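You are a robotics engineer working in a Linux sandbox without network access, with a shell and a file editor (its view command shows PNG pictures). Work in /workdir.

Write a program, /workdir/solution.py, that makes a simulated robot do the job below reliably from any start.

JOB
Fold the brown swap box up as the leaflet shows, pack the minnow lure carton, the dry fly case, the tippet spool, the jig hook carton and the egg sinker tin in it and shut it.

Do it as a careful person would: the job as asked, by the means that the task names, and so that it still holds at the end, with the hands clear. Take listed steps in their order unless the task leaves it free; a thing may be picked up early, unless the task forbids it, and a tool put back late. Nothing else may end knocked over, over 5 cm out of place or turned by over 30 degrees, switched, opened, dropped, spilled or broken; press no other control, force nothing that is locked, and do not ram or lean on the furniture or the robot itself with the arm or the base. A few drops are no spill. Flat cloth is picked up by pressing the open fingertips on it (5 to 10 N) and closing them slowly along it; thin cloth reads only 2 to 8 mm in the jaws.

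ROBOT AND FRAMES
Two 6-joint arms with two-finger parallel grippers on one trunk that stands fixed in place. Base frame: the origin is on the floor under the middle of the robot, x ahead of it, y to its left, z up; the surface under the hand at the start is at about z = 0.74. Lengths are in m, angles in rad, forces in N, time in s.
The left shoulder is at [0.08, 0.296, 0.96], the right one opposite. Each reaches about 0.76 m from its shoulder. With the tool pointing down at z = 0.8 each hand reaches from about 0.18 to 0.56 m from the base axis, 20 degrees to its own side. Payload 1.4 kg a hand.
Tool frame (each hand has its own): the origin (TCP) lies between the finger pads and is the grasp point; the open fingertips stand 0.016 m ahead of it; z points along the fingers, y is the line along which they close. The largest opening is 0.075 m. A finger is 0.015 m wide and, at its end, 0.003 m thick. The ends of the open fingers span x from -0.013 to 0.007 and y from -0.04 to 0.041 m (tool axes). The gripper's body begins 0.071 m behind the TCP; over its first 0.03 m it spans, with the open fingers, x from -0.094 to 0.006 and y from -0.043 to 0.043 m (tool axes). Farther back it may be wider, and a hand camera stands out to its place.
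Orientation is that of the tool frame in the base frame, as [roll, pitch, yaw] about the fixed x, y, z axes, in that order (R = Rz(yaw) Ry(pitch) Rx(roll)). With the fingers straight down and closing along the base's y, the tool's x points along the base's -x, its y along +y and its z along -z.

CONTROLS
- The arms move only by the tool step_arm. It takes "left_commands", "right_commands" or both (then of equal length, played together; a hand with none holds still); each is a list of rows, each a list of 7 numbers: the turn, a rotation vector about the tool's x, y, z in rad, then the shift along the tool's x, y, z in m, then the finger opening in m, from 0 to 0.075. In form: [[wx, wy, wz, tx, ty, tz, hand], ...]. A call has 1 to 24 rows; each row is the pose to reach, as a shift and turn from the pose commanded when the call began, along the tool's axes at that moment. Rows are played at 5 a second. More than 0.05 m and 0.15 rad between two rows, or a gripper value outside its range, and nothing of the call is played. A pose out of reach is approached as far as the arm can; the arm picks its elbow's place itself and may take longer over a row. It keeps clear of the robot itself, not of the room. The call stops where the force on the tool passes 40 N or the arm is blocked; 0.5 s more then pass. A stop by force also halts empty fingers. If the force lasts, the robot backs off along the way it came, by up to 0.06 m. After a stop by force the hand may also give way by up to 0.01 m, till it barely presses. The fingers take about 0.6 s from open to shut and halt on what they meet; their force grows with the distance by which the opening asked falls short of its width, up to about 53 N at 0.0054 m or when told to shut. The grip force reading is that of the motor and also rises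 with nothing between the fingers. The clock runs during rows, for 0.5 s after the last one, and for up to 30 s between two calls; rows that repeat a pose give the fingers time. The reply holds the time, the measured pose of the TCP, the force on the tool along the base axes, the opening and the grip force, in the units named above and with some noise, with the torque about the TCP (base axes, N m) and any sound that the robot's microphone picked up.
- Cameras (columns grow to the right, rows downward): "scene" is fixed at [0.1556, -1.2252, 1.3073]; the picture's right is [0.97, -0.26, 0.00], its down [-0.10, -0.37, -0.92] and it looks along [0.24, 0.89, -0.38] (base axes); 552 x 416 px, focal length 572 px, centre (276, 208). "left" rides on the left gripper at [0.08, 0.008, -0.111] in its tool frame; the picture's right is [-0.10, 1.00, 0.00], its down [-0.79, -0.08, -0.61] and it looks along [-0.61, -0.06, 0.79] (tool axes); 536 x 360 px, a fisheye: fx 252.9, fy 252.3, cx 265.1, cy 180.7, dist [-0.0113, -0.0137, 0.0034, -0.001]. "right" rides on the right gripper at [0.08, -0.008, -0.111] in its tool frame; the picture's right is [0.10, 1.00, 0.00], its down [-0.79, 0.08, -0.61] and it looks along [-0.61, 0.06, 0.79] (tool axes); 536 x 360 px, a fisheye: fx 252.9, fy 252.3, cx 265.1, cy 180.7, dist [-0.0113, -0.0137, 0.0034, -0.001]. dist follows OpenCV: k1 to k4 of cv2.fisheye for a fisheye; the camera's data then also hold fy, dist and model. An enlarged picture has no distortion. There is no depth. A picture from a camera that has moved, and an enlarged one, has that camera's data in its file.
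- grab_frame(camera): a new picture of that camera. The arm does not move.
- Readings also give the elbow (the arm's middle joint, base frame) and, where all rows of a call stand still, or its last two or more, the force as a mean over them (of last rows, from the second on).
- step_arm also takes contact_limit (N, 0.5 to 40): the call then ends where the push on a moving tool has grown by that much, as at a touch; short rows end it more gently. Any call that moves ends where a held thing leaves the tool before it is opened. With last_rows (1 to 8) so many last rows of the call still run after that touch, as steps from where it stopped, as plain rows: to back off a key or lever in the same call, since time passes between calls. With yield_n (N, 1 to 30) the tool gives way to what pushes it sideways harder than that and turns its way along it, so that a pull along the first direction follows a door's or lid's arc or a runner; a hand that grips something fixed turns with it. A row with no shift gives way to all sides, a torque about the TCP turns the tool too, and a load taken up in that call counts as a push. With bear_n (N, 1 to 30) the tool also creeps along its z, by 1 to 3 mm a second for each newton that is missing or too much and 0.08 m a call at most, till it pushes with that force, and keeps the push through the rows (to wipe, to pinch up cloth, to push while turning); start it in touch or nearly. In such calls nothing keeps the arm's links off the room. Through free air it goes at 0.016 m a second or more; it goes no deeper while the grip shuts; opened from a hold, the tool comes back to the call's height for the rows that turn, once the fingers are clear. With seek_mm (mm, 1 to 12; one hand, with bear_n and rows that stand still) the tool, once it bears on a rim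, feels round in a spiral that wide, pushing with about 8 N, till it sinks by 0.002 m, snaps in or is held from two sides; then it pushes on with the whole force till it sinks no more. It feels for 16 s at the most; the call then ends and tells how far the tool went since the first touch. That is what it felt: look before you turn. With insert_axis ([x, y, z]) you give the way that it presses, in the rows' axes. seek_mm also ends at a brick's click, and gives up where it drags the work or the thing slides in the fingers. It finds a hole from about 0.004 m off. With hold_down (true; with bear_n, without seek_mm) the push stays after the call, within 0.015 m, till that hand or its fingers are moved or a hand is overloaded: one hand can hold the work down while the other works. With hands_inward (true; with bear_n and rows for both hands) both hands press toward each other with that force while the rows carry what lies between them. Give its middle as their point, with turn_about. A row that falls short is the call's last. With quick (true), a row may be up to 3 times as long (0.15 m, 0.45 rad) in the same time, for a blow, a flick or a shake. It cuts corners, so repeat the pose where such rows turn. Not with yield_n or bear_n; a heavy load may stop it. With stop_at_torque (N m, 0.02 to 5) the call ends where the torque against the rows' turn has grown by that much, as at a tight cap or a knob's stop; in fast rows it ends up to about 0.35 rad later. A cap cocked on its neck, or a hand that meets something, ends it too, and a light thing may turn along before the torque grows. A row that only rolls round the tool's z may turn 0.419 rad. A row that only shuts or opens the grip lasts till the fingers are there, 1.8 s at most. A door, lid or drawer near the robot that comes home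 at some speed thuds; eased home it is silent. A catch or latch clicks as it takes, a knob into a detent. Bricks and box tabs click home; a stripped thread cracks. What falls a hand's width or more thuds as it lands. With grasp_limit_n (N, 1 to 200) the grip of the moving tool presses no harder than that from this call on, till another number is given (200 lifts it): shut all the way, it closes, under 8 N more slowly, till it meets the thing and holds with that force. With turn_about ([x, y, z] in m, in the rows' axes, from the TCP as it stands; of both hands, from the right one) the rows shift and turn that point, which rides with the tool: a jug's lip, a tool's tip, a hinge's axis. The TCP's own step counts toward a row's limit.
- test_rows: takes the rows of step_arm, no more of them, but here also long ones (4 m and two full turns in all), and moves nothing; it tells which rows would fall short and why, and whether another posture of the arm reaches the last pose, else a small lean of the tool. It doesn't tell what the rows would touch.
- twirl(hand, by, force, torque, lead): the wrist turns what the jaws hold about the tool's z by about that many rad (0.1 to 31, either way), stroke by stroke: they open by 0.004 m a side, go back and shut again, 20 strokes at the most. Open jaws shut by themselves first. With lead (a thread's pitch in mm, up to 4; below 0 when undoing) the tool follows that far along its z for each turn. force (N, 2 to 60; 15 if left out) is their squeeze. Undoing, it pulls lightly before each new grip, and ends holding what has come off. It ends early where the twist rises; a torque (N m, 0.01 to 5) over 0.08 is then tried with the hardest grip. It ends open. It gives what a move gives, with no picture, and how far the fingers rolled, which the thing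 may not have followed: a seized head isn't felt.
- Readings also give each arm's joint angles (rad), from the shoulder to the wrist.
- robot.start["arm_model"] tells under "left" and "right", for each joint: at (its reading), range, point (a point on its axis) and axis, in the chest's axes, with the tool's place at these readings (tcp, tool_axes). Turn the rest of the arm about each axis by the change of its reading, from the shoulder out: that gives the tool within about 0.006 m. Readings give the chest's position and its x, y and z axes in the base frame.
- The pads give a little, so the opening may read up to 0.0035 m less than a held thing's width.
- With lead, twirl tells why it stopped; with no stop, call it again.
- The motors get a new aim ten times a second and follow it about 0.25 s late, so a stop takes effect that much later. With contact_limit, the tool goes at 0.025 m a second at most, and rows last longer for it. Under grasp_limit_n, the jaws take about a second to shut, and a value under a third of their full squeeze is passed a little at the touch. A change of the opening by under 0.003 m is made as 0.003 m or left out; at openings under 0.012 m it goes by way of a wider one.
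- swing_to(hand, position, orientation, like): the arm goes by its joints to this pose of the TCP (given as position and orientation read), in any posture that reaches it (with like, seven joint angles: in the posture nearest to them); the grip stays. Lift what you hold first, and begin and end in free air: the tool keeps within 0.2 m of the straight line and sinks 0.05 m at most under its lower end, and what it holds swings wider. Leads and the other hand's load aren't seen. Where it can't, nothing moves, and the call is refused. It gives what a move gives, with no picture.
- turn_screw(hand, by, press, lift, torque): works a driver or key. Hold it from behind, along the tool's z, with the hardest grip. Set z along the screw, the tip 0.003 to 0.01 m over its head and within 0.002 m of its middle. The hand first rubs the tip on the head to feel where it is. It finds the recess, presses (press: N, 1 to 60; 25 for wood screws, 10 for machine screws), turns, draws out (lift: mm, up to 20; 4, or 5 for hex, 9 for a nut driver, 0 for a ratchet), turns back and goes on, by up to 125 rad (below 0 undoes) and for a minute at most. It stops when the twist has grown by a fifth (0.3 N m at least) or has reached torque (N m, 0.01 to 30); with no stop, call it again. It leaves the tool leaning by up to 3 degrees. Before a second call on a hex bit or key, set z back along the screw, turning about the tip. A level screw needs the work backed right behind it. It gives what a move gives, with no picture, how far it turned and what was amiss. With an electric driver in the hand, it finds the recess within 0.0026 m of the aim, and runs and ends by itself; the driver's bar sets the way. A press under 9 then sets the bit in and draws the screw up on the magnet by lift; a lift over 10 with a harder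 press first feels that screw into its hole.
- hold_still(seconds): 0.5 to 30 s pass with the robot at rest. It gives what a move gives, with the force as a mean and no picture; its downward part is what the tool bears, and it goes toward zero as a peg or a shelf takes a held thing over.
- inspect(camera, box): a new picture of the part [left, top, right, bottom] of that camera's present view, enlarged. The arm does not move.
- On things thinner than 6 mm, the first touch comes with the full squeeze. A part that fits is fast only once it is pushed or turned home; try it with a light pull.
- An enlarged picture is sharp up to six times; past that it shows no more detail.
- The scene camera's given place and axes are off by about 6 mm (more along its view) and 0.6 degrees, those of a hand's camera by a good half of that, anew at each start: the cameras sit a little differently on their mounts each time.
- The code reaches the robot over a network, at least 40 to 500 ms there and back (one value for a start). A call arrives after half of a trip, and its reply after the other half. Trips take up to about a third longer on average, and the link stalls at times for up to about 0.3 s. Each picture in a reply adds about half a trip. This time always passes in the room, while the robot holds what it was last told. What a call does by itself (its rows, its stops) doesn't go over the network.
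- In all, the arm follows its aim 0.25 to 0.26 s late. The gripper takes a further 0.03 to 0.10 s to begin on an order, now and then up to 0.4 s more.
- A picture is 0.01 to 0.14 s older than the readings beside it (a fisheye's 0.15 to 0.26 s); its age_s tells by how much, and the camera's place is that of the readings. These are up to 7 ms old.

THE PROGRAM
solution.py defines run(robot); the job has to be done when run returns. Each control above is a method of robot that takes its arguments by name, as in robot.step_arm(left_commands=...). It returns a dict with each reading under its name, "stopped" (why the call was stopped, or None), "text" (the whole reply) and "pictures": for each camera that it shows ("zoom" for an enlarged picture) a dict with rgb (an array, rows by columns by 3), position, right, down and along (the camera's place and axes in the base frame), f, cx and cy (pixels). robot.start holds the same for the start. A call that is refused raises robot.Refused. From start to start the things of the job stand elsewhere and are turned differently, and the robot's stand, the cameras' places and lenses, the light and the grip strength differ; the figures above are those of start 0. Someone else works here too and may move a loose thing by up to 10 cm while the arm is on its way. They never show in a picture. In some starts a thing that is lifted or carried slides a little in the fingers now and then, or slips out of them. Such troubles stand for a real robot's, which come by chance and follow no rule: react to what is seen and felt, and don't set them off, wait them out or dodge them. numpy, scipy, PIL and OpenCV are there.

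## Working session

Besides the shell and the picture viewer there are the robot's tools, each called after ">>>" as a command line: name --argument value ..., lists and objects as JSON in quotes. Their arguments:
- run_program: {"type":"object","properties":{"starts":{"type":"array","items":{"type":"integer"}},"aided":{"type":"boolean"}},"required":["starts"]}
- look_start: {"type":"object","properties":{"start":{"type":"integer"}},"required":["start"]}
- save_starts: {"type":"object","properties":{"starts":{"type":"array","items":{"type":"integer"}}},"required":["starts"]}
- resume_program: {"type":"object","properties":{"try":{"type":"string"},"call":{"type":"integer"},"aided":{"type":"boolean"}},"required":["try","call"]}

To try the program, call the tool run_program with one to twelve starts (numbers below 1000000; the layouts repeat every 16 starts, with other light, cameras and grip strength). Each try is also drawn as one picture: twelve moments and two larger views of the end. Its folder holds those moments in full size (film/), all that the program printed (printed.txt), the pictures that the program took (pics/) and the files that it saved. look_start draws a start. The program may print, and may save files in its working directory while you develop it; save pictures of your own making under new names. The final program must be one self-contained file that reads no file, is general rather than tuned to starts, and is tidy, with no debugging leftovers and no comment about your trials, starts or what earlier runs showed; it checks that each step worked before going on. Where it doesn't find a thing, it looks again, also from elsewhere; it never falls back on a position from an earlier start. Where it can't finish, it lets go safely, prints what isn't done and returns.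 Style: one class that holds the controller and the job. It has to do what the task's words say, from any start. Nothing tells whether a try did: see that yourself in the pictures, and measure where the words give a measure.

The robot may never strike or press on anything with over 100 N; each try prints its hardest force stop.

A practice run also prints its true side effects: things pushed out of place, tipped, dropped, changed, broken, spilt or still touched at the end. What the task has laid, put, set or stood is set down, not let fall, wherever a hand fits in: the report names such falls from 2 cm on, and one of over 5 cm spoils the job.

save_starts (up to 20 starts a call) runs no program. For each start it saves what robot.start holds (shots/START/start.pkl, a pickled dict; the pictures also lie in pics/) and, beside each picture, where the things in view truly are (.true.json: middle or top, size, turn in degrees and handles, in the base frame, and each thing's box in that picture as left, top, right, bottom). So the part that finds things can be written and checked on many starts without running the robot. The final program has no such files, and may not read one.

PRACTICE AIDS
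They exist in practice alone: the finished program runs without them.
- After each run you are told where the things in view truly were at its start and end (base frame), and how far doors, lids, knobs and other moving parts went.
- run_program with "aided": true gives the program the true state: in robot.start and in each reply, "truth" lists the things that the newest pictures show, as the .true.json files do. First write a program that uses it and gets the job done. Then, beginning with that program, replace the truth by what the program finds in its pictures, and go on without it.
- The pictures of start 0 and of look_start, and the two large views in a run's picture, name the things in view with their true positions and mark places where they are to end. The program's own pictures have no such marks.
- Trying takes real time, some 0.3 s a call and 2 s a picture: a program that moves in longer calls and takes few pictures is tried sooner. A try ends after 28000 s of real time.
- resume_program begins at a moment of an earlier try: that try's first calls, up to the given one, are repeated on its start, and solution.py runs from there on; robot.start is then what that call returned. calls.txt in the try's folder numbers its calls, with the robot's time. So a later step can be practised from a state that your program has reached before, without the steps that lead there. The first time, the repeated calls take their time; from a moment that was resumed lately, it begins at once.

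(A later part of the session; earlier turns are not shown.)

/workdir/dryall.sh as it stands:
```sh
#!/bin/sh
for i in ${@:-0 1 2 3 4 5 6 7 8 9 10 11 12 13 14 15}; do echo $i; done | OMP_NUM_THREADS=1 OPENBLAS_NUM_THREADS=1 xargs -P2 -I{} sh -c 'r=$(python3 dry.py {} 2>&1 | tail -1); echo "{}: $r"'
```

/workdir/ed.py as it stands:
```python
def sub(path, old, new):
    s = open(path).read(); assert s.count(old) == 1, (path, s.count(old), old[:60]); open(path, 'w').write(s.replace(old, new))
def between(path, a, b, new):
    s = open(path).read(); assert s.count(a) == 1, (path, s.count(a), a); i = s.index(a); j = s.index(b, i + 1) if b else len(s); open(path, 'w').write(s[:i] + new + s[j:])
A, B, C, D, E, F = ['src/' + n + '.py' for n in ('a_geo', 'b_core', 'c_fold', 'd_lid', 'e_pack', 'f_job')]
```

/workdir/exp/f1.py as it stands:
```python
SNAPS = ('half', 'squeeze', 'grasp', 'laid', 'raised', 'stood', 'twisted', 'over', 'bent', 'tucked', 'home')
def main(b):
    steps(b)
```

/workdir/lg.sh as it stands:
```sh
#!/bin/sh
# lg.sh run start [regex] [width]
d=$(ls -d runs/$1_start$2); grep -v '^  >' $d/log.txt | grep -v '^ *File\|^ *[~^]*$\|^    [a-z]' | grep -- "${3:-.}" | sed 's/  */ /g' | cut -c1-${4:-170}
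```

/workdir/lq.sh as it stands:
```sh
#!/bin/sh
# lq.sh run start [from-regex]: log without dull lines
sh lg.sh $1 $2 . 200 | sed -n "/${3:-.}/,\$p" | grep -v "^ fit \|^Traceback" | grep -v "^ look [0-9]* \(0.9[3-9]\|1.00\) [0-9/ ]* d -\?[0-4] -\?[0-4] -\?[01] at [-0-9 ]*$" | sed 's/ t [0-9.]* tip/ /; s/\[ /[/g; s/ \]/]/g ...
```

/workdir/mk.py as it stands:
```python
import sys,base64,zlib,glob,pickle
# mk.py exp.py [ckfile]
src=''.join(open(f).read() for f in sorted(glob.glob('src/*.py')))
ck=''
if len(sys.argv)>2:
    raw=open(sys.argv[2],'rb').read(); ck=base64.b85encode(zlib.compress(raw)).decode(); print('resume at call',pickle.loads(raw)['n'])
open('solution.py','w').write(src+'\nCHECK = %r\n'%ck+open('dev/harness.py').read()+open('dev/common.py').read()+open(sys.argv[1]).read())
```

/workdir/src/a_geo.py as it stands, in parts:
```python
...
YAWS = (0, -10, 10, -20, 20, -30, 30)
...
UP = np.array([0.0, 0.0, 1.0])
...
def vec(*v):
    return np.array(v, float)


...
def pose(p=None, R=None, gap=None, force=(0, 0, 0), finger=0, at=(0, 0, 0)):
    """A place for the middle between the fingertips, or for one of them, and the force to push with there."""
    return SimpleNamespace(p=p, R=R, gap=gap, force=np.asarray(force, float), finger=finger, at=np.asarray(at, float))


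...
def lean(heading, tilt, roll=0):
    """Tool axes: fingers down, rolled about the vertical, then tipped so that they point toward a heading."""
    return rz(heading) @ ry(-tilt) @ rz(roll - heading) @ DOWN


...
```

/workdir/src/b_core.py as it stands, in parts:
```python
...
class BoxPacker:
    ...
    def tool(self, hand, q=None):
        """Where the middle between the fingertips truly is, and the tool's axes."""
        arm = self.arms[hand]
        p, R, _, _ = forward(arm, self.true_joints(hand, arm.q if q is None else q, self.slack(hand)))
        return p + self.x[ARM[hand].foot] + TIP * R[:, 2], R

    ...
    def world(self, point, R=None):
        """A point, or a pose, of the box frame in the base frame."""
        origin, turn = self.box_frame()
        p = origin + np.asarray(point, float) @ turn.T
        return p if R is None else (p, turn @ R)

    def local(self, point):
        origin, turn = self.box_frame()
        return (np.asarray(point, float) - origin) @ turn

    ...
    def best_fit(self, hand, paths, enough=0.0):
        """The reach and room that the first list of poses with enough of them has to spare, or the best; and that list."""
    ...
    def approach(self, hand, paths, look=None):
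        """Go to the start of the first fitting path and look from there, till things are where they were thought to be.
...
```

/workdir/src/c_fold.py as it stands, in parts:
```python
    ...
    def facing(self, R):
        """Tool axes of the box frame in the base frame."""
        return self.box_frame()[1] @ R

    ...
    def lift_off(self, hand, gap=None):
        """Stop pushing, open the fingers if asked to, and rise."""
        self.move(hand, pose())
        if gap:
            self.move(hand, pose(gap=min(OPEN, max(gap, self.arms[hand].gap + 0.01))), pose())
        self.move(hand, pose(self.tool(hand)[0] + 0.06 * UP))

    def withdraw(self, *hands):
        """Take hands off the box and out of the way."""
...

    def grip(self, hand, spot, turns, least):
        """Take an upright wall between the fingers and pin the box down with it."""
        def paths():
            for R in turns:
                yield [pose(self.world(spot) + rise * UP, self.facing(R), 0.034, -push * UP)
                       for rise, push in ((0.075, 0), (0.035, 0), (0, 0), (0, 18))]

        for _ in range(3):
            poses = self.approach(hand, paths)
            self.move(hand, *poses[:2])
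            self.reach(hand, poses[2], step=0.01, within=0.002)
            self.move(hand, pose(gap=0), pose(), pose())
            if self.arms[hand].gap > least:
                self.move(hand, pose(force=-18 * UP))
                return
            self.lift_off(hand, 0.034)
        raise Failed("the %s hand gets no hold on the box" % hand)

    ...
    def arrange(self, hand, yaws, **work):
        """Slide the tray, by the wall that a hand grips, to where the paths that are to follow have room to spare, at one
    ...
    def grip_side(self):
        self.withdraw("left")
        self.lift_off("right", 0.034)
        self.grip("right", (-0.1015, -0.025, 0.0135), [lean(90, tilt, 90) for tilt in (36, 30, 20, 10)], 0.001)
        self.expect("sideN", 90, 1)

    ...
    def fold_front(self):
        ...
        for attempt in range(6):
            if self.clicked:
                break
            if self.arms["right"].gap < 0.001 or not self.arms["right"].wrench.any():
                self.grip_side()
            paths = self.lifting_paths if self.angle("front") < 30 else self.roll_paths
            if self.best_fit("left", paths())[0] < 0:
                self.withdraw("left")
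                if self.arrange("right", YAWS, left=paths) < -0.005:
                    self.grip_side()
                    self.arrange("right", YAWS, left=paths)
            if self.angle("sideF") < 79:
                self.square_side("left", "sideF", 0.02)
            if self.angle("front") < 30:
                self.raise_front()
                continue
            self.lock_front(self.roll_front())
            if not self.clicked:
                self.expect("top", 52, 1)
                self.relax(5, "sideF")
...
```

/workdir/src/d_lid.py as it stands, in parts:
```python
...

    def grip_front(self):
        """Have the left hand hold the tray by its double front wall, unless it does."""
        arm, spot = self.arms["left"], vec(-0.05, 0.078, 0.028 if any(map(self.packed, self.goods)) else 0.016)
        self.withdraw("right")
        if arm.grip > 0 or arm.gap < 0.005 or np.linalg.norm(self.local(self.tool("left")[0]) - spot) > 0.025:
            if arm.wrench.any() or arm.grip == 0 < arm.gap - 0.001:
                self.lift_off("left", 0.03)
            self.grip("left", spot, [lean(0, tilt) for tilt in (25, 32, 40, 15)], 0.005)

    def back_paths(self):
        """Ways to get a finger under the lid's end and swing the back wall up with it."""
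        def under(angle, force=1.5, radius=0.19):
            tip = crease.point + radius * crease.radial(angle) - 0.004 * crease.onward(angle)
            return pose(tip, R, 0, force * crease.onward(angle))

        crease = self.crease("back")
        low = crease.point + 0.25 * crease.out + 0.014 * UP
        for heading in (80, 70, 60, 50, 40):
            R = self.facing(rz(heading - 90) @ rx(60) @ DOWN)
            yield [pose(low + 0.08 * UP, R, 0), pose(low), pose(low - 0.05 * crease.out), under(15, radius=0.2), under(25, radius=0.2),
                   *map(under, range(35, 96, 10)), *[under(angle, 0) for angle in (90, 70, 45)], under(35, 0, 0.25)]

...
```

```bash
cd /workdir && cat > /tmp/e.py <<'EOF'
from ed import *
sub(C, '''    def grip(self, hand, spot, turns, least):
        """Take an upright wall between the fingers and pin the box down with it."""
        def paths():
            for R in turns:
''', '''    def grip(self, hand, spots, turns, least):
        """Take an upright wall between the fingers and pin the box down with it."""
        def paths():
            for spot, R in itertools.product(spots, turns):
''')
sub(C, 'self.grip("right", (-0.1015, -0.025, 0.0135), [', 'self.grip("right", [(-0.1015, -0.025, 0.0135)], [')
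sub(C, '''                if self.arrange("right", YAWS, left=paths) < -0.005:
                    self.grip_side()
                    self.arrange("right", YAWS, left=paths)
''', '''                self.arrange("right", YAWS, left=paths)
''')
sub(D, '''        arm, spot = self.arms["left"], vec(-0.05, 0.078, 0.028 if any(map(self.packed, self.goods)) else 0.016)
        self.withdraw("right")
        if arm.grip > 0 or arm.gap < 0.005 or np.linalg.norm(self.local(self.tool("left")[0]) - spot) > 0.025:
            if arm.wrench.any() or arm.grip == 0 < arm.gap - 0.001:
                self.lift_off("left", 0.03)
            self.grip("left", spot, [lean(0, tilt) for tilt in (25, 32, 40, 15)], 0.005)
''', '''        arm, spot = self.arms["left"], vec(0.078, 0.028 if any(map(self.packed, self.goods)) else 0.016)
        self.withdraw("right")
        if arm.grip > 0 or arm.gap < 0.005 or np.linalg.norm(self.local(self.tool("left")[0])[1:] - spot) > 0.025:
            if arm.wrench.any() or arm.grip == 0 < arm.gap - 0.001:
                self.lift_off("left", 0.03)
            self.grip("left", [(x, *spot) for x in (-0.05, -0.02, 0.01)], [lean(0, tilt) for tilt in (25, 32, 40, 15)], 0.005)
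''')
EOF
PYTHONPATH=. python3 /tmp/e.py && python3 mk.py exp/f1.py && sh dryall.sh 14 7 8 10 && for i in 14 7 8 10; do echo "-- $i"; grep -v "MARK\|^home" /tmp/dry$i/log.txt | cut -c1-210 | head -40; done
```

```text
14: FAIL the right hand has no room to work [('steps', 2152), ('<lambda>', 40), ('fold_wings', 1713), ('twist', 1668), ('approach', 764), ('ff2', 79), ('first_fit', 708)]
7: dry ok 431 calls 908 s
8: dry ok 386 calls 802 s
10: dry ok 427 calls 902 s
-- 14
===== find
  fit 0 right [249. 249.]
  fit 0 scene [282. 282.]
===== fold_sides
===== fold_ears
===== fold_front
  remark arrange -0.008 [ 0.345 -0.199  0.   ]
   left roll_front [ 0.35 -0.2 ] -> (1, np.float64(-0.004)) X | r0.03(j2@22) 22(arm28@22) | r0.43(j2@22) -3(arm38@22) | r0.57(j2@0) -17(arm38@22) | r0.49(j2@0) -26(tab@18)
===== fold_back
  remark arrange 0.01 [ 0.345 -0.199  0.   ]
  remark arrange -0.002 [  0.345  -0.206 -10.   ]
===== fold_wings
  remark arrange -inf [  0.345  -0.206 -10.   ]
!! right ['approach', 'twist', 'fold_wings'] all out of reach
-- 7
===== find
  fit 0 right [110. 156.]
  fit 0 scene [150. 157.]
===== fold_sides
===== fold_ears
===== fold_front
  remark arrange 0.013 [ 0.393 -0.161  0.   ]
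===== fold_back
  remark arrange 0.009 [ 0.393 -0.161  0.   ]
  remark arrange 0.0 [  0.41   -0.186 -10.   ]
===== fold_wings
  remark arrange 0.014 [  0.398  -0.188 -50.   ]
  remark arrange 0.015 [  0.398  -0.188 -50.   ]
  remark arrange 0.011 [ 0.423 -0.211  0.   ]
===== pack
  remark arrange -0.004 [  0.385  -0.161 -10.   ]
   left ff2 [ 0.38 -0.16] -> (3, np.float64(-0.001)) X | X | X | r0.34(jL@0) 8(tab@2) | r0.65(j2@0) 6(tab@2)
   left approach [ 0.38 -0.16] -> (3, np.float64(-0.001)) X | X | X | r0.34(jL@0) 8(tab@2) | r0.65(j2@0) 6(tab@2)
   left pack [ 0.38 -0.16] -> (3, np.float64(-0.001)) X | X | X | r0.34(jL@0) 8(tab@2) | r0.65(j2@0) 6(tab@2)
   pick [0.21 0.15 0.82] 535 [-0.39  0.2  -0.9 ] sway 23 0.075
   pick [0.21 0.15 0.82] 535 [-0.39  0.2  -0.9 ] sway 23 0.075
===== shut
-- 8
===== find
  fit 0 right [221. 221.]
  fit 0 scene [277. 277.]
===== fold_sides
===== fold_ears
===== fold_front
  remark arrange 0.013 [ 0.385 -0.162  0.   ]
===== fold_back
  remark arrange 0.008 [ 0.385 -0.162  0.   ]
  remark arrange 0.011 [  0.385  -0.212 -20.   ]
===== fold_wings
  remark arrange 0.015 [  0.41   -0.178 -50.   ]
  remark arrange 0.015 [  0.41   -0.178 -50.   ]
  remark arrange 0.015 [ 0.41  -0.187  0.   ]
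===== pack
  remark arrange -0.003 [ 0.385 -0.162  0.   ]
   left ff2 [ 0.38 -0.16] -> (2, np.float64(-0.001)) X | X | r0.14(j2@0) 8(tab@2) | r0.55(j2@0) 7(tab@2) | r0.75(j2@0) 5(tab@2)
   left approach [ 0.38 -0.16] -> (2, np.float64(-0.001)) X | X | r0.14(j2@0) 8(tab@2) | r0.55(j2@0) 7(tab@2) | r0.75(j2@0) 5(tab@2)
   left pack [ 0.38 -0.16] -> (2, np.float64(-0.001)) X | X | r0.14(j2@0) 8(tab@2) | r0.55(j2@0) 7(tab@2) | r0.75(j2@0) 5(tab@2)
===== shut
-- 10
===== find
  fit 0 right [163. 163.]
  fit 0 scene [224. 228.]
===== fold_sides
===== fold_ears
===== fold_front
===== fold_back
  remark arrange 0.008 [ 0.395 -0.191 -0.003]
  remark arrange 0.012 [  0.41   -0.194 -10.   ]
===== fold_wings
  remark arrange 0.014 [  0.397  -0.13  -50.   ]
  remark arrange 0.014 [  0.397  -0.13  -50.   ]
  remark arrange 0.01 [ 0.422 -0.164  0.   ]
===== pack
  remark arrange 0.012 [  0.41   -0.194 -10.   ]
===== shut
```

```bash
cd /workdir && cat > /tmp/e.py <<'EOF'
from ed import *
between(C, '    def grip(self, hand, spots, turns, least):', '        for _ in range(3):\n            poses = self.approach(hand, paths)', '''    def grip_paths(self, spots, turns):
        for spot, R in itertools.product(spots, turns):
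            yield [pose(self.world(spot) + rise * UP, self.facing(R), 0.034, -push * UP)
                   for rise, push in ((0.075, 0), (0.035, 0), (0, 0), (0, 18))]

    def grip(self, hand, paths, least):
        """Take an upright wall between the fingers and pin the box down with it."""
''')
sub(C, 'self.grip("right", [(-0.1015, -0.025, 0.0135)], [lean(90, tilt, 90) for tilt in (36, 30, 20, 10)], 0.001)',
 'self.grip("right", lambda: self.grip_paths([(-0.1015, -0.025, 0.0135)], [lean(90, tilt, 90) for tilt in (36, 30, 20, 10)]), 0.001)')
between(D, '    def grip_front(self):', '    def back_paths(self):', '''    def grip_front(self):
        """Have the left hand hold the tray by the near end of its double front wall, unless it does."""
        def paths(along=(-0.05,)):
            return self.grip_paths([(x, *spot[1:]) for x in along], [lean(0, tilt) for tilt in (25, 32, 40, 15)])

        arm, spot = self.arms["left"], vec(-0.05, 0.078, 0.028 if any(map(self.packed, self.goods)) else 0.016)
        self.withdraw("right")
        if arm.grip > 0 or arm.gap < 0.005 or np.linalg.norm(self.local(self.tool("left")[0]) - spot) > 0.025:
            if arm.wrench.any() or arm.grip == 0 < arm.gap - 0.001:
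                self.lift_off("left", 0.03)
            if self.best_fit("left", paths())[0] < -0.004:
                self.grip("left", lambda: paths((-0.02, 0.01, 0.04)), 0.005)
                self.arrange("left", YAWS, left=paths)
                self.lift_off("left", 0.03)
            self.grip("left", paths, 0.005)

''')
EOF
PYTHONPATH=. python3 /tmp/e.py && grep -n -A22 "def grip_paths" src/c_fold.py | head -30 && python3 mk.py exp/f1.py && sh dryall.sh 14 8 && for i in 14 8; do echo "-- $i"; grep -v "MARK\|^home\|fit 0" /tmp/dry$i/log.txt | cut -c1-170 | head -40; done
```

```text
87:    def grip_paths(self, spots, turns):
88-        for spot, R in itertools.product(spots, turns):
89-            yield [pose(self.world(spot) + rise * UP, self.facing(R), 0.034, -push * UP)
90-                   for rise, push in ((0.075, 0), (0.035, 0), (0, 0), (0, 18))]
91-
92-    def grip(self, hand, paths, least):
93-        """Take an upright wall between the fingers and pin the box down with it."""
94-        for _ in range(3):
95-            poses = self.approach(hand, paths)
96-            self.move(hand, *poses[:2])
97-            self.reach(hand, poses[2], step=0.01, within=0.002)
98-            self.move(hand, pose(gap=0), pose(), pose())
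99-            if self.arms[hand].gap > least:
100-                self.move(hand, pose(force=-18 * UP))
101-                return
102-            self.lift_off(hand, 0.034)
103-        raise Failed("the %s hand gets no hold on the box" % hand)
104-
105-    def limits(self, yaw):
106-        """How far toward the leaflet (x) and toward the goods and their board (y) the box may stand at a yaw."""
107-        (x, y, z), (x0, y0, _) = (self.local(self.card_points()) @ rz(yaw).T).T, self.home
108-        edges = [self.goods[name][1] - thing.length / 2 if name in self.goods else y0 + 0.19 for name, thing in GOODS.items()]
109-        edge = min([edge for edge in edges if edge > y0 + 0.17], default=np.inf)
8: dry ok 396 calls 822 s
14: dry ok 457 calls 946 s
-- 14
===== find
===== fold_sides
===== fold_ears
===== fold_front
  remark arrange -0.008 [ 0.345 -0.199  0.   ]
   left roll_front [ 0.35 -0.2 ] -> (1, np.float64(-0.004)) X | r0.03(j2@22) 22(arm28@22) | r0.43(j2@22) -3(arm38@22) | r0.57(j2@0) -17(arm38@22) | r0.49(j2@0) -26(tab@18
===== fold_back
  remark arrange -0.012 [ 0.385 -0.19   0.   ]
   left grip [ 0.38 -0.19] -> (3, np.float64(-0.009)) r0.61(j3@0) -26(tab@3) | r0.73(j3@0) -30(tab@3) | r0.87(j3@0) -20(plat28@2) | r0.41(j3@0) -0(tab@3)
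  remark arrange 0.008 [ 0.385 -0.19   0.   ]
  remark arrange -0.001 [  0.385  -0.245 -20.   ]
===== fold_wings
  remark arrange 0.013 [  0.385  -0.238 -60.   ]
  remark arrange 0.015 [  0.41   -0.239 -50.   ]
  remark arrange 0.013 [  0.435  -0.231 -10.   ]
===== pack
  remark arrange -0.006 [  0.385  -0.206 -10.   ]
   left ff2 [ 0.38 -0.21] -> (4, np.float64(-0.003)) X | X | X | X | r0.23(jL@0) 6(tab@2)
   pick [0.57 0.01 0.82] 6 [ 0.14 -0.56 -0.81] sway 16 0.057999999999999996
   left approach [ 0.38 -0.21] -> (4, np.float64(-0.003)) X | X | X | X | r0.23(jL@0) 6(tab@2)
   pick [0.57 0.01 0.82] 6 [ 0.14 -0.56 -0.81] sway 16 0.057999999999999996
   left pack [ 0.38 -0.21] -> (4, np.float64(-0.003)) X | X | X | X | r0.23(jL@0) 6(tab@2)
===== shut
-- 8
===== find
===== fold_sides
===== fold_ears
===== fold_front
  remark arrange 0.013 [ 0.385 -0.162  0.   ]
===== fold_back
  remark arrange 0.015 [ 0.41  -0.187  0.   ]
  remark arrange 0.008 [ 0.41  -0.187  0.   ]
  remark arrange 0.011 [  0.41   -0.212 -20.   ]
===== fold_wings
  remark arrange 0.015 [  0.41   -0.178 -50.   ]
  remark arrange 0.015 [  0.41   -0.178 -50.   ]
  remark arrange 0.013 [ 0.46  -0.187  0.   ]
===== pack
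  remark arrange -0.003 [  0.385  -0.212 -10.   ]
===== shut
```

>>> run_program --starts '[15,14,7,8]' --aided true

```text
start 15: the program ran to its end; ended at 1315 s after 753 calls; force stops 1, the hardest at 40 N; side effects: none; picture: runs/053_start15/film.png
truly, at the start (base frame, m): brown swap box middle [0.4, -0.09, 0.741], turned -180.0 degrees; minnow lure carton middle [0.505, 0.23, 0.76], turned -90.0 degrees; brown swap box inside top [0.4, -0.092, 0.743], turned -180.0 degrees; dry fly case middle [0.42, 0.27, 0.757], turned -90.0 degrees; tippet spool middle [0.49, 0.136, 0.757], turned 102.0 degrees; jig hook carton middle [0.42, 0.178, 0.757], turned -90.0 degrees; egg sinker tin middle [0.339, 0.27, 0.758], turned 23.0 degrees; brown swap box right side middle [0.277, -0.09, 0.741], turned to 0.0 degrees (shut 90.0, open 0.0); brown swap box right front ear middle [0.277, 0.015, 0.741], turned to -0.0 degrees (shut 90.0, open 0.0); brown swap box front wall middle [0.4, 0.013, 0.741], turned to -0.0 degrees (shut 90.0, open 0.0); brown swap box right back ear middle [0.277, -0.193, 0.741], turned to 0.0 degrees (shut 90.0, open 0.0); brown swap box wall top middle [0.4, 0.038, 0.741], turned to -0.0 degrees (shut 90.0, open 0.0); brown swap box inner wall middle [0.4, 0.062, 0.741], turned to 0.0 degrees (shut 90.0, open 0.0); brown swap box back wall middle [0.4, -0.194, 0.741], turned to -0.0 degrees (shut 90.0, open 0.0); swap goods board middle [0.4, 0.23, 0.744], turned -90.0 degrees; brown swap box right lid wing middle [0.287, -0.294, 0.741], turned to 0.0 degrees (shut 90.0, open 0.0)
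truly, at the end (base frame, m): brown swap box middle [0.421, -0.061, 0.741], turned -179.0 degrees; minnow lure carton middle [0.485, -0.058, 0.755], turned -89.0 degrees; brown swap box inside top [0.421, -0.063, 0.743], turned -179.0 degrees; dry fly case middle [0.428, -0.041, 0.752], turned -89.0 degrees; tippet spool middle [0.368, -0.094, 0.752], turned 93.0 degrees; jig hook carton middle [0.366, -0.033, 0.752], turned -90.0 degrees; egg sinker tin middle [0.432, -0.104, 0.753], turned 12.0 degrees; swap goods board middle [0.4, 0.23, 0.744], turned -90.0 degrees; brown swap box right lid wing middle [0.325, -0.147, 0.851], turned to 88.4 degrees (shut 90.0, open 0.0); brown swap box lid flap middle [0.423, -0.136, 0.933], turned to 57.3 degrees (shut 90.0, open 0.0); brown swap box lid middle [0.423, -0.161, 0.85], turned to 48.2 degrees (shut 90.0, open 0.0); brown swap box right back ear middle [0.346, -0.142, 0.763], turned to 87.2 degrees (shut 90.0, open 0.0); brown swap box back wall middle [0.423, -0.157, 0.758], turned to 48.9 degrees (shut 90.0, open 0.0); brown swap box left lid wing middle [0.52, -0.142, 0.851], turned to 88.7 degrees (shut 90.0, open 0.0); brown swap box left back ear middle [0.5, -0.139, 0.763], turned to 85.5 degrees (shut 90.0, open 0.0)
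truly, parts that move: brown swap box right side turns from 90 (shut) to 0 (open) degrees: 0 at the start, 0 to 139.8 on the way, 90.7 at the end; brown swap box right front ear turns from 90 (shut) to 0 (open) degrees: -0 at the start, -11.4 to 146 on the way, 89.6 at the end; brown swap box front wall turns from 90 (shut) to 0 (open) degrees: -0 at the start, -0.1 to 90.9 on the way, 89.3 at the end; brown swap box right back ear turns from 90 (shut) to 0 (open) degrees: 0 at the start, -11.4 to 142.5 on the way, 87.2 at the end; brown swap box wall top turns from 90 (shut) to 0 (open) degrees: -0 at the start, -0 to 98.6 on the way, 84 at the end; brown swap box inner wall turns from 90 (shut) to 0 (open) degrees: 0 at the start, 0 to 107.1 on the way, 95 at the end; brown swap box back wall turns from 90 (shut) to 0 (open) degrees: -0 at the start, -0 to 90.6 on the way, 48.9 at the end; brown swap box right lid wing turns from 90 (shut) to 0 (open) degrees: 0 at the start, 0 to 148 on the way, 88.4 at the end

start 14: the program ran to its end; ended at 2043 s after 1130 calls; force stops 0; side effects: none; picture: runs/053_start14/film.png
truly, at the start (base frame, m): brown swap box middle [0.45, -0.29, 0.741], turned -180.0 degrees; minnow lure carton middle [0.566, 0.007, 0.76], turned -100.0 degrees; brown swap box inside top [0.45, -0.292, 0.743], turned -180.0 degrees; dry fly case middle [0.488, 0.06, 0.757], turned -100.0 degrees; tippet spool middle [0.401, -0.023, 0.757], turned 109.0 degrees; jig hook carton middle [0.473, -0.031, 0.757], turned -100.0 degrees; egg sinker tin middle [0.313, 0.052, 0.755], turned 3.0 degrees; brown swap box right front ear middle [0.327, -0.185, 0.741], turned to -0.0 degrees (shut 90.0, open 0.0); brown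 swap box right side middle [0.327, -0.29, 0.741], turned to 0.0 degrees (shut 90.0, open 0.0); brown swap box front wall middle [0.45, -0.187, 0.741], turned to -0.0 degrees (shut 90.0, open 0.0); brown swap box wall top middle [0.45, -0.162, 0.741], turned to -0.0 degrees (shut 90.0, open 0.0); brown swap box inner wall middle [0.45, -0.138, 0.741], turned to 0.0 degrees (shut 90.0, open 0.0); brown swap box right back ear middle [0.327, -0.393, 0.741], turned to 0.0 degrees (shut 90.0, open 0.0); brown swap box back wall middle [0.45, -0.394, 0.741], turned to -0.0 degrees (shut 90.0, open 0.0); brown swap box left front ear middle [0.573, -0.185, 0.741], turned to -0.0 degrees (shut 90.0, open 0.0); brown swap box left side middle [0.573, -0.29, 0.741], turned to 0.0 degrees (shut 90.0, open 0.0)
truly, at the end (base frame, m): brown swap box middle [0.439, -0.267, 0.741], turned 175.0 degrees; minnow lure carton middle [0.566, 0.007, 0.76], turned -100.0 degrees; brown swap box inside top [0.439, -0.269, 0.743], turned 175.0 degrees; dry fly case middle [0.488, 0.06, 0.757], turned -100.0 degrees; tippet spool middle [0.401, -0.023, 0.757], turned 109.0 degrees; jig hook carton middle [0.473, -0.031, 0.757], turned -100.0 degrees; egg sinker tin middle [0.313, 0.052, 0.755], turned 3.0 degrees; brown swap box right back ear middle [0.331, -0.36, 0.763], turned to 9.4 degrees (shut 90.0, open 0.0); brown swap box right lid wing middle [0.309, -0.46, 0.742], turned to 0.0 degrees (shut 90.0, open 0.0); brown swap box lid middle [0.422, -0.467, 0.741], turned to 0.0 degrees (shut 90.0, open 0.0); brown swap box back wall middle [0.43, -0.37, 0.741], turned to 0.0 degrees (shut 90.0, open 0.0); brown swap box lid flap middle [0.414, -0.561, 0.742], turned to 0.0 degrees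 (shut 90.0, open 0.0); brown swap box right side middle [0.336, -0.258, 0.763], turned to 84.2 degrees (shut 90.0, open 0.0); brown swap box left back ear middle [0.538, -0.378, 0.762], turned to -12.9 degrees (shut 90.0, open 0.0); brown swap box left lid wing middle [0.535, -0.48, 0.742], turned to 0.0 degrees (shut 90.0, open 0.0); brown swap box right front ear middle [0.345, -0.153, 0.763], turned to -0.7 degrees (shut 90.0, open 0.0)
truly, parts that move: brown swap box right front ear turns from 90 (shut) to 0 (open) degrees: -0 at the start, -14.5 to -0 on the way, -0.7 at the end; brown swap box right side turns from 90 (shut) to 0 (open) degrees: 0 at the start, 0 to 141.3 on the way, 84.2 at the end; brown swap box front wall turns from 90 (shut) to 0 (open) degrees: -0 at the start, -0 to 0.1 on the way, -0 at the end; brown swap box wall top turns from 90 (shut) to 0 (open) degrees: -0 at the start, -0 to -0 on the way, 0 at the end; brown swap box inner wall turns from 90 (shut) to 0 (open) degrees: 0 at the start, 0 to 0 on the way, -0 at the end; brown swap box right back ear turns from 90 (shut) to 0 (open) degrees: 0 at the start, -14.5 to 9.4 on the way, 9.4 at the end; brown swap box back wall turns from 90 (shut) to 0 (open) degrees: -0 at the start, -0 to 0.1 on the way, 0 at the end; brown swap box left front ear turns from 90 (shut) to 0 (open) degrees: -0 at the start, -27.9 to -0 on the way, -12.9 at the end

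start 7: the program ran to its end; ended at 960 s after 550 calls; force stops 0; side effects: none; picture: runs/053_start7/film.png
truly, at the start (base frame, m): brown swap box middle [0.35, -0.24, 0.741], turned -180.0 degrees; minnow lure carton middle [0.454, 0.071, 0.76], turned -95.0 degrees; brown swap box inside top [0.35, -0.242, 0.743], turned -180.0 degrees; dry fly case middle [0.372, 0.118, 0.757], turned -95.0 degrees; tippet spool middle [0.208, 0.151, 0.756], turned -29.0 degrees; jig hook carton middle [0.365, 0.027, 0.757], turned -95.0 degrees; egg sinker tin middle [0.294, -0.01, 0.758], turned 167.0 degrees; swap goods board middle [0.349, 0.08, 0.744], turned -95.0 degrees; brown swap box front wall middle [0.35, -0.137, 0.741], turned to -0.0 degrees (shut 90.0, open 0.0); brown swap box wall top middle [0.35, -0.112, 0.741], turned to -0.0 degrees (shut 90.0, open 0.0); brown swap box right side middle [0.227, -0.24, 0.741], turned to 0.0 degrees (shut 90.0, open 0.0); brown swap box inner wall middle [0.35, -0.088, 0.741], turned to 0.0 degrees (shut 90.0, open 0.0); brown swap box right front ear middle [0.227, -0.135, 0.741], turned to -0.0 degrees (shut 90.0, open 0.0); brown swap box back wall middle [0.35, -0.344, 0.741], turned to -0.0 degrees (shut 90.0, open 0.0); brown swap box left side middle [0.473, -0.24, 0.741], turned to 0.0 degrees (shut 90.0, open 0.0); brown swap box left front ear middle [0.473, -0.135, 0.741], turned to -0.0 degrees (shut 90.0, open 0.0)
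truly, at the end (base frame, m): brown swap box middle [0.386, 0.31, 0.741], turned 173.0 degrees; minnow lure carton middle [0.454, 0.071, 0.76], turned -95.0 degrees; brown swap box inside top [0.386, 0.309, 0.743], turned 173.0 degrees; dry fly case middle [0.371, 0.115, 0.757], turned -95.0 degrees; tippet spool middle [0.208, 0.151, 0.756], turned -29.0 degrees; jig hook carton middle [0.365, 0.027, 0.757], turned -95.0 degrees; egg sinker tin middle [0.294, -0.01, 0.758], turned 167.0 degrees; brown swap box wall top middle [0.395, 0.388, 0.785], turned to 81.9 degrees (shut 90.0, open 0.0); brown swap box right front ear middle [0.321, 0.397, 0.763], turned to 89.5 degrees (shut 90.0, open 0.0); brown swap box right side middle [0.285, 0.322, 0.763], turned to 89.3 degrees (shut 90.0, open 0.0); brown swap box inner wall middle [0.394, 0.384, 0.764], turned to 97.0 degrees (shut 90.0, open 0.0); brown swap box front wall middle [0.395, 0.392, 0.763], turned to 89.4 degrees (shut 90.0, open 0.0); brown swap box right back ear middle [0.3, 0.24, 0.763], turned to 86.5 degrees (shut 90.0, open 0.0); brown swap box right lid wing middle [0.253, 0.153, 0.825], turned to 0.5 degrees (shut 90.0, open 0.0); brown swap box back wall middle [0.375, 0.213, 0.756], turned to 41.8 degrees (shut 90.0, open 0.0); brown swap box left side middle [0.487, 0.298, 0.763], turned to 88.7 degrees (shut 90.0, open 0.0)
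truly, parts that move: brown swap box front wall turns from 90 (shut) to 0 (open) degrees: -0 at the start, -1.7 to 90.8 on the way, 89.4 at the end; brown swap box wall top turns from 90 (shut) to 0 (open) degrees: -0 at the start, -0.3 to 96.9 on the way, 81.9 at the end; brown swap box right side turns from 90 (shut) to 0 (open) degrees: 0 at the start, 0 to 136.5 on the way, 89.3 at the end; brown swap box inner wall turns from 90 (shut) to 0 (open) degrees: 0 at the start, -0.1 to 107.4 on the way, 97 at the end; brown swap box right front ear turns from 90 (shut) to 0 (open) degrees: -0 at the start, -4.5 to 145.5 on the way, 89.5 at the end; brown swap box back wall turns from 90 (shut) to 0 (open) degrees: -0 at the start, -0 to 90.6 on the way, 41.8 at the end; brown swap box left side turns from 90 (shut) to 0 (open) degrees: 0 at the start, 0 to 143.1 on the way, 88.7 at the end; brown swap box left front ear turns from 90 (shut) to 0 (open) degrees: -0 at the start, -20 to 145.8 on the way, 90 at the end

start 8: the program ran to its end; ended at 1130 s after 599 calls; force stops 1, the hardest at 40 N; side effects: none; picture: runs/053_start8/film.png
truly, at the start (base frame, m): brown swap box middle [0.5, -0.24, 0.741], turned -180.0 degrees; minnow lure carton middle [0.606, 0.083, 0.76], turned -87.0 degrees; brown swap box inside top [0.5, -0.242, 0.743], turned -180.0 degrees; dry fly case middle [0.519, 0.118, 0.757], turned -87.0 degrees; tippet spool middle [0.438, 0.162, 0.757], turned 106.0 degrees; jig hook carton middle [0.524, 0.027, 0.757], turned -87.0 degrees; egg sinker tin middle [0.459, -0.011, 0.758], turned 98.0 degrees; brown swap box right front ear middle [0.377, -0.135, 0.741], turned to -0.0 degrees (shut 90.0, open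 0.0); brown swap box right side middle [0.377, -0.24, 0.741], turned to 0.0 degrees (shut 90.0, open 0.0); brown swap box front wall middle [0.5, -0.137, 0.741], turned to -0.0 degrees (shut 90.0, open 0.0); brown swap box wall top middle [0.5, -0.112, 0.741], turned to -0.0 degrees (shut 90.0, open 0.0); brown swap box inner wall middle [0.5, -0.088, 0.741], turned to 0.0 degrees (shut 90.0, open 0.0); brown swap box right back ear middle [0.377, -0.343, 0.741], turned to 0.0 degrees (shut 90.0, open 0.0); brown swap box back wall middle [0.5, -0.344, 0.741], turned to -0.0 degrees (shut 90.0, open 0.0); brown swap box left front ear middle [0.623, -0.135, 0.741], turned to -0.0 degrees (shut 90.0, open 0.0); brown swap box left side middle [0.623, -0.24, 0.741], turned to 0.0 degrees (shut 90.0, open 0.0)
truly, at the end (base frame, m): brown swap box middle [0.367, 0.317, 0.741], turned 177.0 degrees; minnow lure carton middle [0.606, 0.083, 0.76], turned -87.0 degrees; dry fly case middle [0.519, 0.118, 0.757], turned -87.0 degrees; tippet spool middle [0.437, 0.142, 0.757], turned 101.0 degrees; jig hook carton middle [0.524, 0.027, 0.757], turned -87.0 degrees; egg sinker tin middle [0.456, 0.011, 0.758], turned 111.0 degrees; brown swap box wall top middle [0.371, 0.396, 0.785], turned to 83.3 degrees (shut 90.0, open 0.0); brown swap box right front ear middle [0.296, 0.399, 0.763], turned to 89.6 degrees (shut 90.0, open 0.0); brown swap box inner wall middle [0.37, 0.392, 0.764], turned to 95.7 degrees (shut 90.0, open 0.0); brown swap box front wall middle [0.371, 0.399, 0.763], turned to 89.3 degrees (shut 90.0, open 0.0); brown swap box right side middle [0.266, 0.322, 0.763], turned to 90.5 degrees (shut 90.0, open 0.0); brown swap box right back ear middle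 [0.286, 0.241, 0.763], turned to 86.2 degrees (shut 90.0, open 0.0); brown swap box left side middle [0.469, 0.312, 0.763], turned to 88.8 degrees (shut 90.0, open 0.0); brown swap box back wall middle [0.362, 0.215, 0.745], turned to 10.2 degrees (shut 90.0, open 0.0); brown swap box left back ear middle [0.441, 0.232, 0.763], turned to 80.7 degrees (shut 90.0, open 0.0); brown swap box right lid wing middle [0.245, 0.145, 0.807], turned to 0.0 degrees (shut 90.0, open 0.0)
truly, parts that move: brown swap box right front ear turns from 90 (shut) to 0 (open) degrees: -0 at the start, -9.8 to 141.6 on the way, 89.6 at the end; brown swap box right side turns from 90 (shut) to 0 (open) degrees: 0 at the start, 0 to 139 on the way, 90.5 at the end; brown swap box front wall turns from 90 (shut) to 0 (open) degrees: -0 at the start, -0.5 to 90.8 on the way, 89.3 at the end; brown swap box wall top turns from 90 (shut) to 0 (open) degrees: -0 at the start, -0 to 97.6 on the way, 83.3 at the end; brown swap box inner wall turns from 90 (shut) to 0 (open) degrees: 0 at the start, 0 to 108 on the way, 95.7 at the end; brown swap box right back ear turns from 90 (shut) to 0 (open) degrees: 0 at the start, -9.7 to 145.3 on the way, 86.2 at the end; brown swap box back wall turns from 90 (shut) to 0 (open) degrees: -0 at the start, -0.1 to 12.1 on the way, 10.2 at the end; brown swap box left front ear turns from 90 (shut) to 0 (open) degrees: -0 at the start, -22.3 to 145.8 on the way, 89.5 at the end
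```

```bash
cd /workdir && sh lq.sh 053 15 "===== fold_front" | grep -v "^ spot" | cut -c1-150 | head -130
```

```text
===== fold_front
 look 0304 0.85 376/407 202/274 d 2 2 0 at 404 -89 -2 
# 320 under left  [2.5 154.2 20.3] miss [2.7 5.4 -0.9] [1.1 0. 0.6] F [-6. 4. 1.8] gap 0.0 grip 39.4
# 322 upright left  [3.7 80.4 53.1] miss [3.7 1.1 1.6] [0.2 -0.7 0.5] F [0.1 5.7 1.9] gap 0.0 grip 39.4
 look 0326 0.92 lead inf d 0 1 -0 at 403 -89 -2 front 44/44
# 345 STOP stopped in row 1 (left hand): the held thing left the tool; the commanded pose is now the 
 remark sync left True
 remark sync right True
# 350 STOP stopped in row 2 (left hand): the held thing left the tool; the commanded pose is now the 
 remark sync left True
 remark sync right True
# 354 STOP stopped in row 4 (left hand): the held thing left the tool; the commanded pose is now the 
 remark sync left True
 remark sync right True
# 357 down left  [3.6 67.7 24.1] miss [0. 0. 0.] [0. 0. 0.] F [0. 0.4 -0.8] gap 0.0288 grip 5.1
# 358 squeeze left  [3.2 72.5 21.4] miss [3. -5.7 17.4] [-3.4 0.6 0.3] F [-4.5 8.1 14.7] gap 0.0176 grip 51.0
# 361 STOP stopped in row 7 (left hand): the force on the tool passed its limit at 40 N (the readings
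 remark sync left True
 remark sync right True
# 364 down left  [2.7 68.1 3.8] miss [0. 0. 0.] [0. 0. 0.] F [-0.8 0.9 0.] gap 0.0292 grip 2.8
# 365 squeeze left  [2.1 77.8 2.7] miss [2. -0.3 -1.3] [-1.6 0.8 0.3] F [-4.5 7.8 9.6] gap 0.0094 grip 40.0
# 367 down left  [2.7 81.3 2.2] miss [3. 7.2 -1.8] [0.7 0.4 -0.2] F [6.6 -3.2 12.5] gap 0.0191 grip 0.0
# 368 TEXT ['heard: click, click']
# 368 squeeze left  [2.9 77.9 3.3] miss [2.8 -0.3 -0.7] [-2. 1. 0.3] F [-4.8 9.6 8.8] gap 0.009 grip 51.4
 look 0382 0.91 454/494 387/431 d 3 0 -0 at 405 -90 -3 
MARK fold_front 388 689.0 real 789 cpu 19
===== fold_back
 look 0392 0.92 456/494 314/341 d 1 -1 -0 at 406 -90 -3 
 remark arrange 0.01 [0.406 -0.09 -2.949]
# 403 arc right  [0.7 -266.5 86.] miss [0.6 -2. 3.6] [0.1 -0.2 -0.6] F [4.4 -8. -4.3] gap 0.0 grip 38.7
# 406 up right  [-1.7 -66.7 190.9] miss [-1.6 2.4 -0.2] [-0. 0.3 0.3] F [4.4 -2.6 -0.4] gap 0.0 grip 38.5
 look 0410 0.92 lead 4 d -1 7 -1 at 404 -86 -4 back 33/? lid 14/12
 look 0413 0.93 lead 11 d -1 -3 -1 at 403 -88 -5 back 39/? lid 6/12
 look 0420 0.92 327/352 287/313 d 3 0 1 at 407 -88 -4 
# 428 raised right  [0.7 -71.7 59.3] miss [0.4 -7.1 -0.6] [-0.1 0.4 -1.1] F [1.6 -7.3 5.1] gap 0.0698 grip 0.1
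# 430 stood right  [0.7 -71.2 59.9] miss [0.4 -6.6 0.1] [0.1 0.3 -1.] F [0.3 -6.6 4.5] gap 0.0695 grip 0.0
 look 0440 0.84 lead 20 d -5 -3 1 at 402 -91 -3 back 43/35 lid 1/12
MARK fold_back 441 800.6 real 928 cpu 29
===== fold_wings
 look 0446 0.83 296/392 347/386 d 1 0 0 at 403 -91 -3 
 remark arrange 0.015 [0.41 -0.093 -50.]
 look 0452 0.73 181/247 d -4 0 -0 at 406 -92 -50 back 41/34
 look 0456 0.81 149/198 190/219 d -1 -2 -0 at 405 -94 -50 
# 459 gripped right  [117.8 -197.4 114.8] miss [-0.7 -0. 0.4] [-0.3 -0.1 0.4] F [0.3 1.3 -0.6] gap 0.0022 grip 50.8
# 462 twisted right  [79. -193.2 120.6] miss [-3. -2.4 -1.1] [0.2 0.3 -1.1] F [2.6 -1.2 0.8] gap 0.0022 grip 51.3
 remark arrange -0.009 [0.457 -0.061 -70.]
 look 0467 0.86 291/339 d -2 1 0 at 454 -60 -70 
 remark fit right -0.01
# 468 STOP stopped in row 18 (right hand): the arm was blocked; the commanded pose is now the measure
# 468 TEXT ['the right forearm leant on something, up to 24 N']
 remark sync left False
 remark sync right True
# 472 TEXT ['the right forearm leant on something, up to 15 N']
 look 0475 0.84 292/367 243/268 d 8 3 0 at 462 -57 -70 
 remark fit right -0.004
# 479 gripped right  [-116.8 -194. 116.8] miss [0.3 -0.1 0.3] [-0.3 -0. 0.2] F [1.2 -3.8 0.5] gap 0.0022 grip 51.1
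# 482 twisted right  [-77.9 -192.3 118.7] miss [0.1 -1.3 -0.1] [-0.7 -0.6 0.7] F [1.8 4.2 -0.5] gap 0.0022 grip 51.3
 remark arrange 0.015 [0.41 -0.106 0.]
 look 0488 0.81 308/380 d 8 -1 0 at 418 -107 0 
 look 0492 0.83 276/322 91/121 d -2 -3 -0 at 416 -111 0 
# 496 gripped right  [-20.2 -234.5 144.4] miss [-0.2 -0.2 -0.5] [0.1 0.1 -0.2] F [3.4 -2.2 0.1] gap 0.0022 grip 51.3
# 499 twisted right  [-21.6 -215. 131.5] miss [-1.7 -0.3 -7.] [1.3 0. -0.2] F [0.5 2.3 0.6] gap 0.0022 grip 51.3
MARK fold_wings 502 966.7 real 1237 cpu 39
===== pack
 look 0511 0.92 458/494 370/405 d 1 6 -0 at 417 -105 -0 
 remark sync left True
 remark fit left 0.0
 remark fit left 0.0
# 527 astride left  [82.7 336. 12.] miss [-0.1 -0.4 0.] [-0.2 -0.2 0.] F [4.9 0.6 -1.4] gap 0.058 grip 0.1
# 528 grasp left  [81.2 336.4 11.1] miss [-1.6 0.1 -0.8] [-0.1 0.2 -0.3] F [-4.6 0. 0.3] gap 0.0302 grip 1.5
 look 0532 0.91 438/480 d -1 -1 0 at 416 -105 0 
# 539 laid left  [63.2 2.9 8.9] miss [0.1 -1.1 6.9] [-0.2 -0.5 0.3] F [0.4 -0.2 3.1] gap 0.0292 grip 10.1
# 555 astride left  [-0.2 375.3 10.1] miss [1. -0.3 -0.7] [-0. -0.4 -0.2] F [1.4 0. 2.3] gap 0.072 grip 0.1
# 556 grasp left  [-4.3 375.9 9.4] miss [-3.1 0.2 -1.3] [0.2 0.6 0.1] F [-4.5 2.1 0.1] gap 0.045 grip 0.1
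 look 0560 0.88 412/468 d 0 0 0 at 416 -105 0 
# 567 laid left  [5.1 21.5 5.9] miss [-1.9 -0.5 3.9] [0.3 0.1 0.1] F [2. -1.4 4.3] gap 0.0436 grip 8.9
# 583 astride left  [70.3 238.2 10.2] miss [-0.1 -0.5 -0.3] [-0.2 0. 0.] F [5.7 -1.6 -1.1] gap 0.0749 grip 0.1
# 584 grasp left  [69.7 238.2 12.5] miss [-0.6 -0.6 2.] [0.1 0.4 -0.1] F [-1.4 0.8 0.] gap 0.0497 grip 13.7
 look 0587 0.88 392/443 d -0 -0 0 at 416 -105 0 
# 594 laid left  [-54.7 -33.3 10.3] miss [-1.8 0.7 8.3] [0.3 -0. -0.3] F [-1.7 3. 4.1] gap 0.049 grip 10.9
# 608 astride left  [0.4 282.4 11.4] miss [0.9 0.5 0.7] [0.1 0.2 0.1] F [3.8 -1.3 -0.9] gap 0.0662 grip 0.0
# 609 grasp left  [-0.3 281.3 9.9] miss [0.4 -0.6 -0.8] [-0.1 -0.2 -0.2] F [1.1 0.5 -0.6] gap 0.0382 grip 0.2
 look 0612 0.87 407/470 d 0 -0 -0 at 416 -105 0 
# 617 laid left  [-54. 27.8 7.7] miss [-1. 0.7 5.7] [0.1 0.1 -0.2] F [0.3 -0.6 4.9] gap 0.0371 grip 10.7
# 634 astride left  [-81.7 376.3 12.6] miss [0.5 0.3 1.] [-0. 0.1 0.2] F [-2.2 -1.5 -1.2] gap 0.0702 grip 0.1
# 635 grasp left  [-82.9 375.2 10.] miss [-0.5 -0.7 -1.6] [-0. 0.2 -0.1] F [1. 0.5 1.4] gap 0.0428 grip 0.1
 look 0639 0.91 409/448 d 0 -0 -0 at 416 -105 0 
# 644 laid left  [9.4 -41.8 7.4] miss [-0.7 0.2 5.4] [0. 0. 0.1] F [-2.1 2.3 3.] gap 0.041 grip 9.8
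MARK pack 652 1157.0 real 1443 cpu 45
===== shut
 look 0657 0.85 454/496 334/429 d -4 4 0 at 412 -101 0 
 look 0662 0.86 381/429 357/428 d 6 -5 -1 at 417 -107 -0 
# 670 raised right  [-2.7 -68.4 55.2] miss [-2.6 -3.8 -4.7] [-0.7 0.3 -0.] F [-2.1 -3.2 0.4] gap 0.0698 grip 0.0
# 673 over right  [-2.7 -52.3 42.4] miss [-2.6 0.5 -5.6] [-0.3 0.7 0.4] F [0.3 0. -0.3] gap 0.0702 grip 0.2
# 683 bent left  [1.2 64.7 79.] miss [1.1 -2.7 7.7] [-1.1 0.3 0.4] F [-6.6 18.1 1.1] gap 0.0 grip 39.2
# 685 tucked left  [2.4 65.2 74.6] miss [2.4 -7.2 26.7] [-3.6 0.7 0.4] F [0.4 12.7 11.7] gap 0.0 grip 39.1
 look 0695 0.69 lead 108 d -1 1 0 at 417 -105 -0 back 52/? lid 51/50 flap 89/56
 look 0699 0.83 482/505 438/600 d -5 3 0 at 412 -103 0 
 look 0704 0.77 420/464 365/562 d 5 -4 -1 at 417 -106 -0 
# 708 raised right  [-0.1 -61.9 50.2] miss [-0. -4.7 -2.6] [-1.4 -0.9 0.3] F [4. -4.3 -0.3] gap 0.0702 grip 1.1
# 711 over right  [-4.3 -52.9 41.1] miss [-4.3 -0.1 -6.9] [-0.9 1.1 0.5] F [1.6 -0.6 -0.9] gap 0.0698 grip 0.2
# 721 bent left  [-1.4 3.3 103.6] miss [-1.9 -64.1 32.3] [-12.4 -2.5 -2.8] F [-4.4 3.1 1.2] gap 0.0 grip 39.5
# 723 tucked left  [-1.4 8.8 83.] miss [-1.8 -63.5 35.1] [-13.2 -2.2 -3.] F [-1. 1.2 3.9] gap 0.0 grip 39.4
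 look 0733 0.40 lead 18 d 0 0 0 at 417 -106 -0 back 86/88 lid 82/70 flap 85/56
 look 0733 0.81 lead 34 span 110 d 0 45 1 at 417 -61 1 back 84/88 lid 75/70 flap 85/56
 look 0737 0.50 164/380 236/418 d 0 0 0 at 417 -61 1 back 84/49 lid 75/48 flap 68/57
 look 0737 0.48 152/378 194/466 span 110 d 0 0 0 at 417 -61 1 back 84/49 lid 75/48 flap 68/57
 look 0741 0.45 106/384 274/458 d 0 0 0 at 417 -61 1 back 84/49 lid 75/48 flap 68/57
 look 0741 0.45 89/337 106/311 span 110 d 0 0 0 at 417 -61 1 back 84/49 lid 75/48 flap 68/57
 look 0745 0.43 131/384 214/414 d 0 0 0 at 417 -61 1 lid 75/48 flap 68/57
 look 0745 0.49 133/376 188/457 span 110 d 0 0 0 at 417 -61 1 lid 75/48 flap 68/57
 remark TROUBLE the box is not to be made out
 look 0748 0.27 102/378 d 0 0 0 at 417 -61 1 back 84/49 lid 75/48 flap 68/57
 look 0748 0.33 97/383 span 110 d 0 0 0 at 417 -61 1 back 84/49 lid 75/48 flap 68/57
 look 0749 0.24 92/378 d 0 0 0 at 417 -61 1 back 84/49 lid 75/48 flap 68/57
 look 0749 0.37 59/212 span 110 d 0 0 0 at 417 -61 1 back 84/49 lid 75/48 flap 68/57
 look 0750 0.27 101/378 d 0 0 0 at 417 -61 1 back 84/49 lid 75/48 flap 68/57
 look 0750 0.35 95/381 span 110 d 0 0 0 at 417 -61 1 back 84/49 lid 75/48 flap 68/57
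 remark TROUBLE the box is not to be made out
 look 0751 0.30 112/368 d 0 0 0 at 417 -61 1 back 84/49 lid 75/48 flap 68/57
 look 0751 0.30 102/372 span 110 d 0 0 0 at 417 -61 1 back 84/49 lid 75/48 flap 68/57
 look 0752 0.22 81/367 d 0 0 0 at 417 -61 1 back 84/49 lid 75/48 flap 68/57
 look 0752 0.27 108/380 span 110 d 0 0 0 at 417 -61 1 back 84/49 lid 75/48 flap 68/57
 look 0753 0.25 92/373 d 0 0 0 at 417 -61 1 back 84/49 lid 75/48 flap 68/57
 look 0753 0.34 100/373 span 110 d 0 0 0 at 417 -61 1 back 84/49 lid 75/48 flap 68/57
 remark TROUBLE the box is not to be made out
GAVE UP
```

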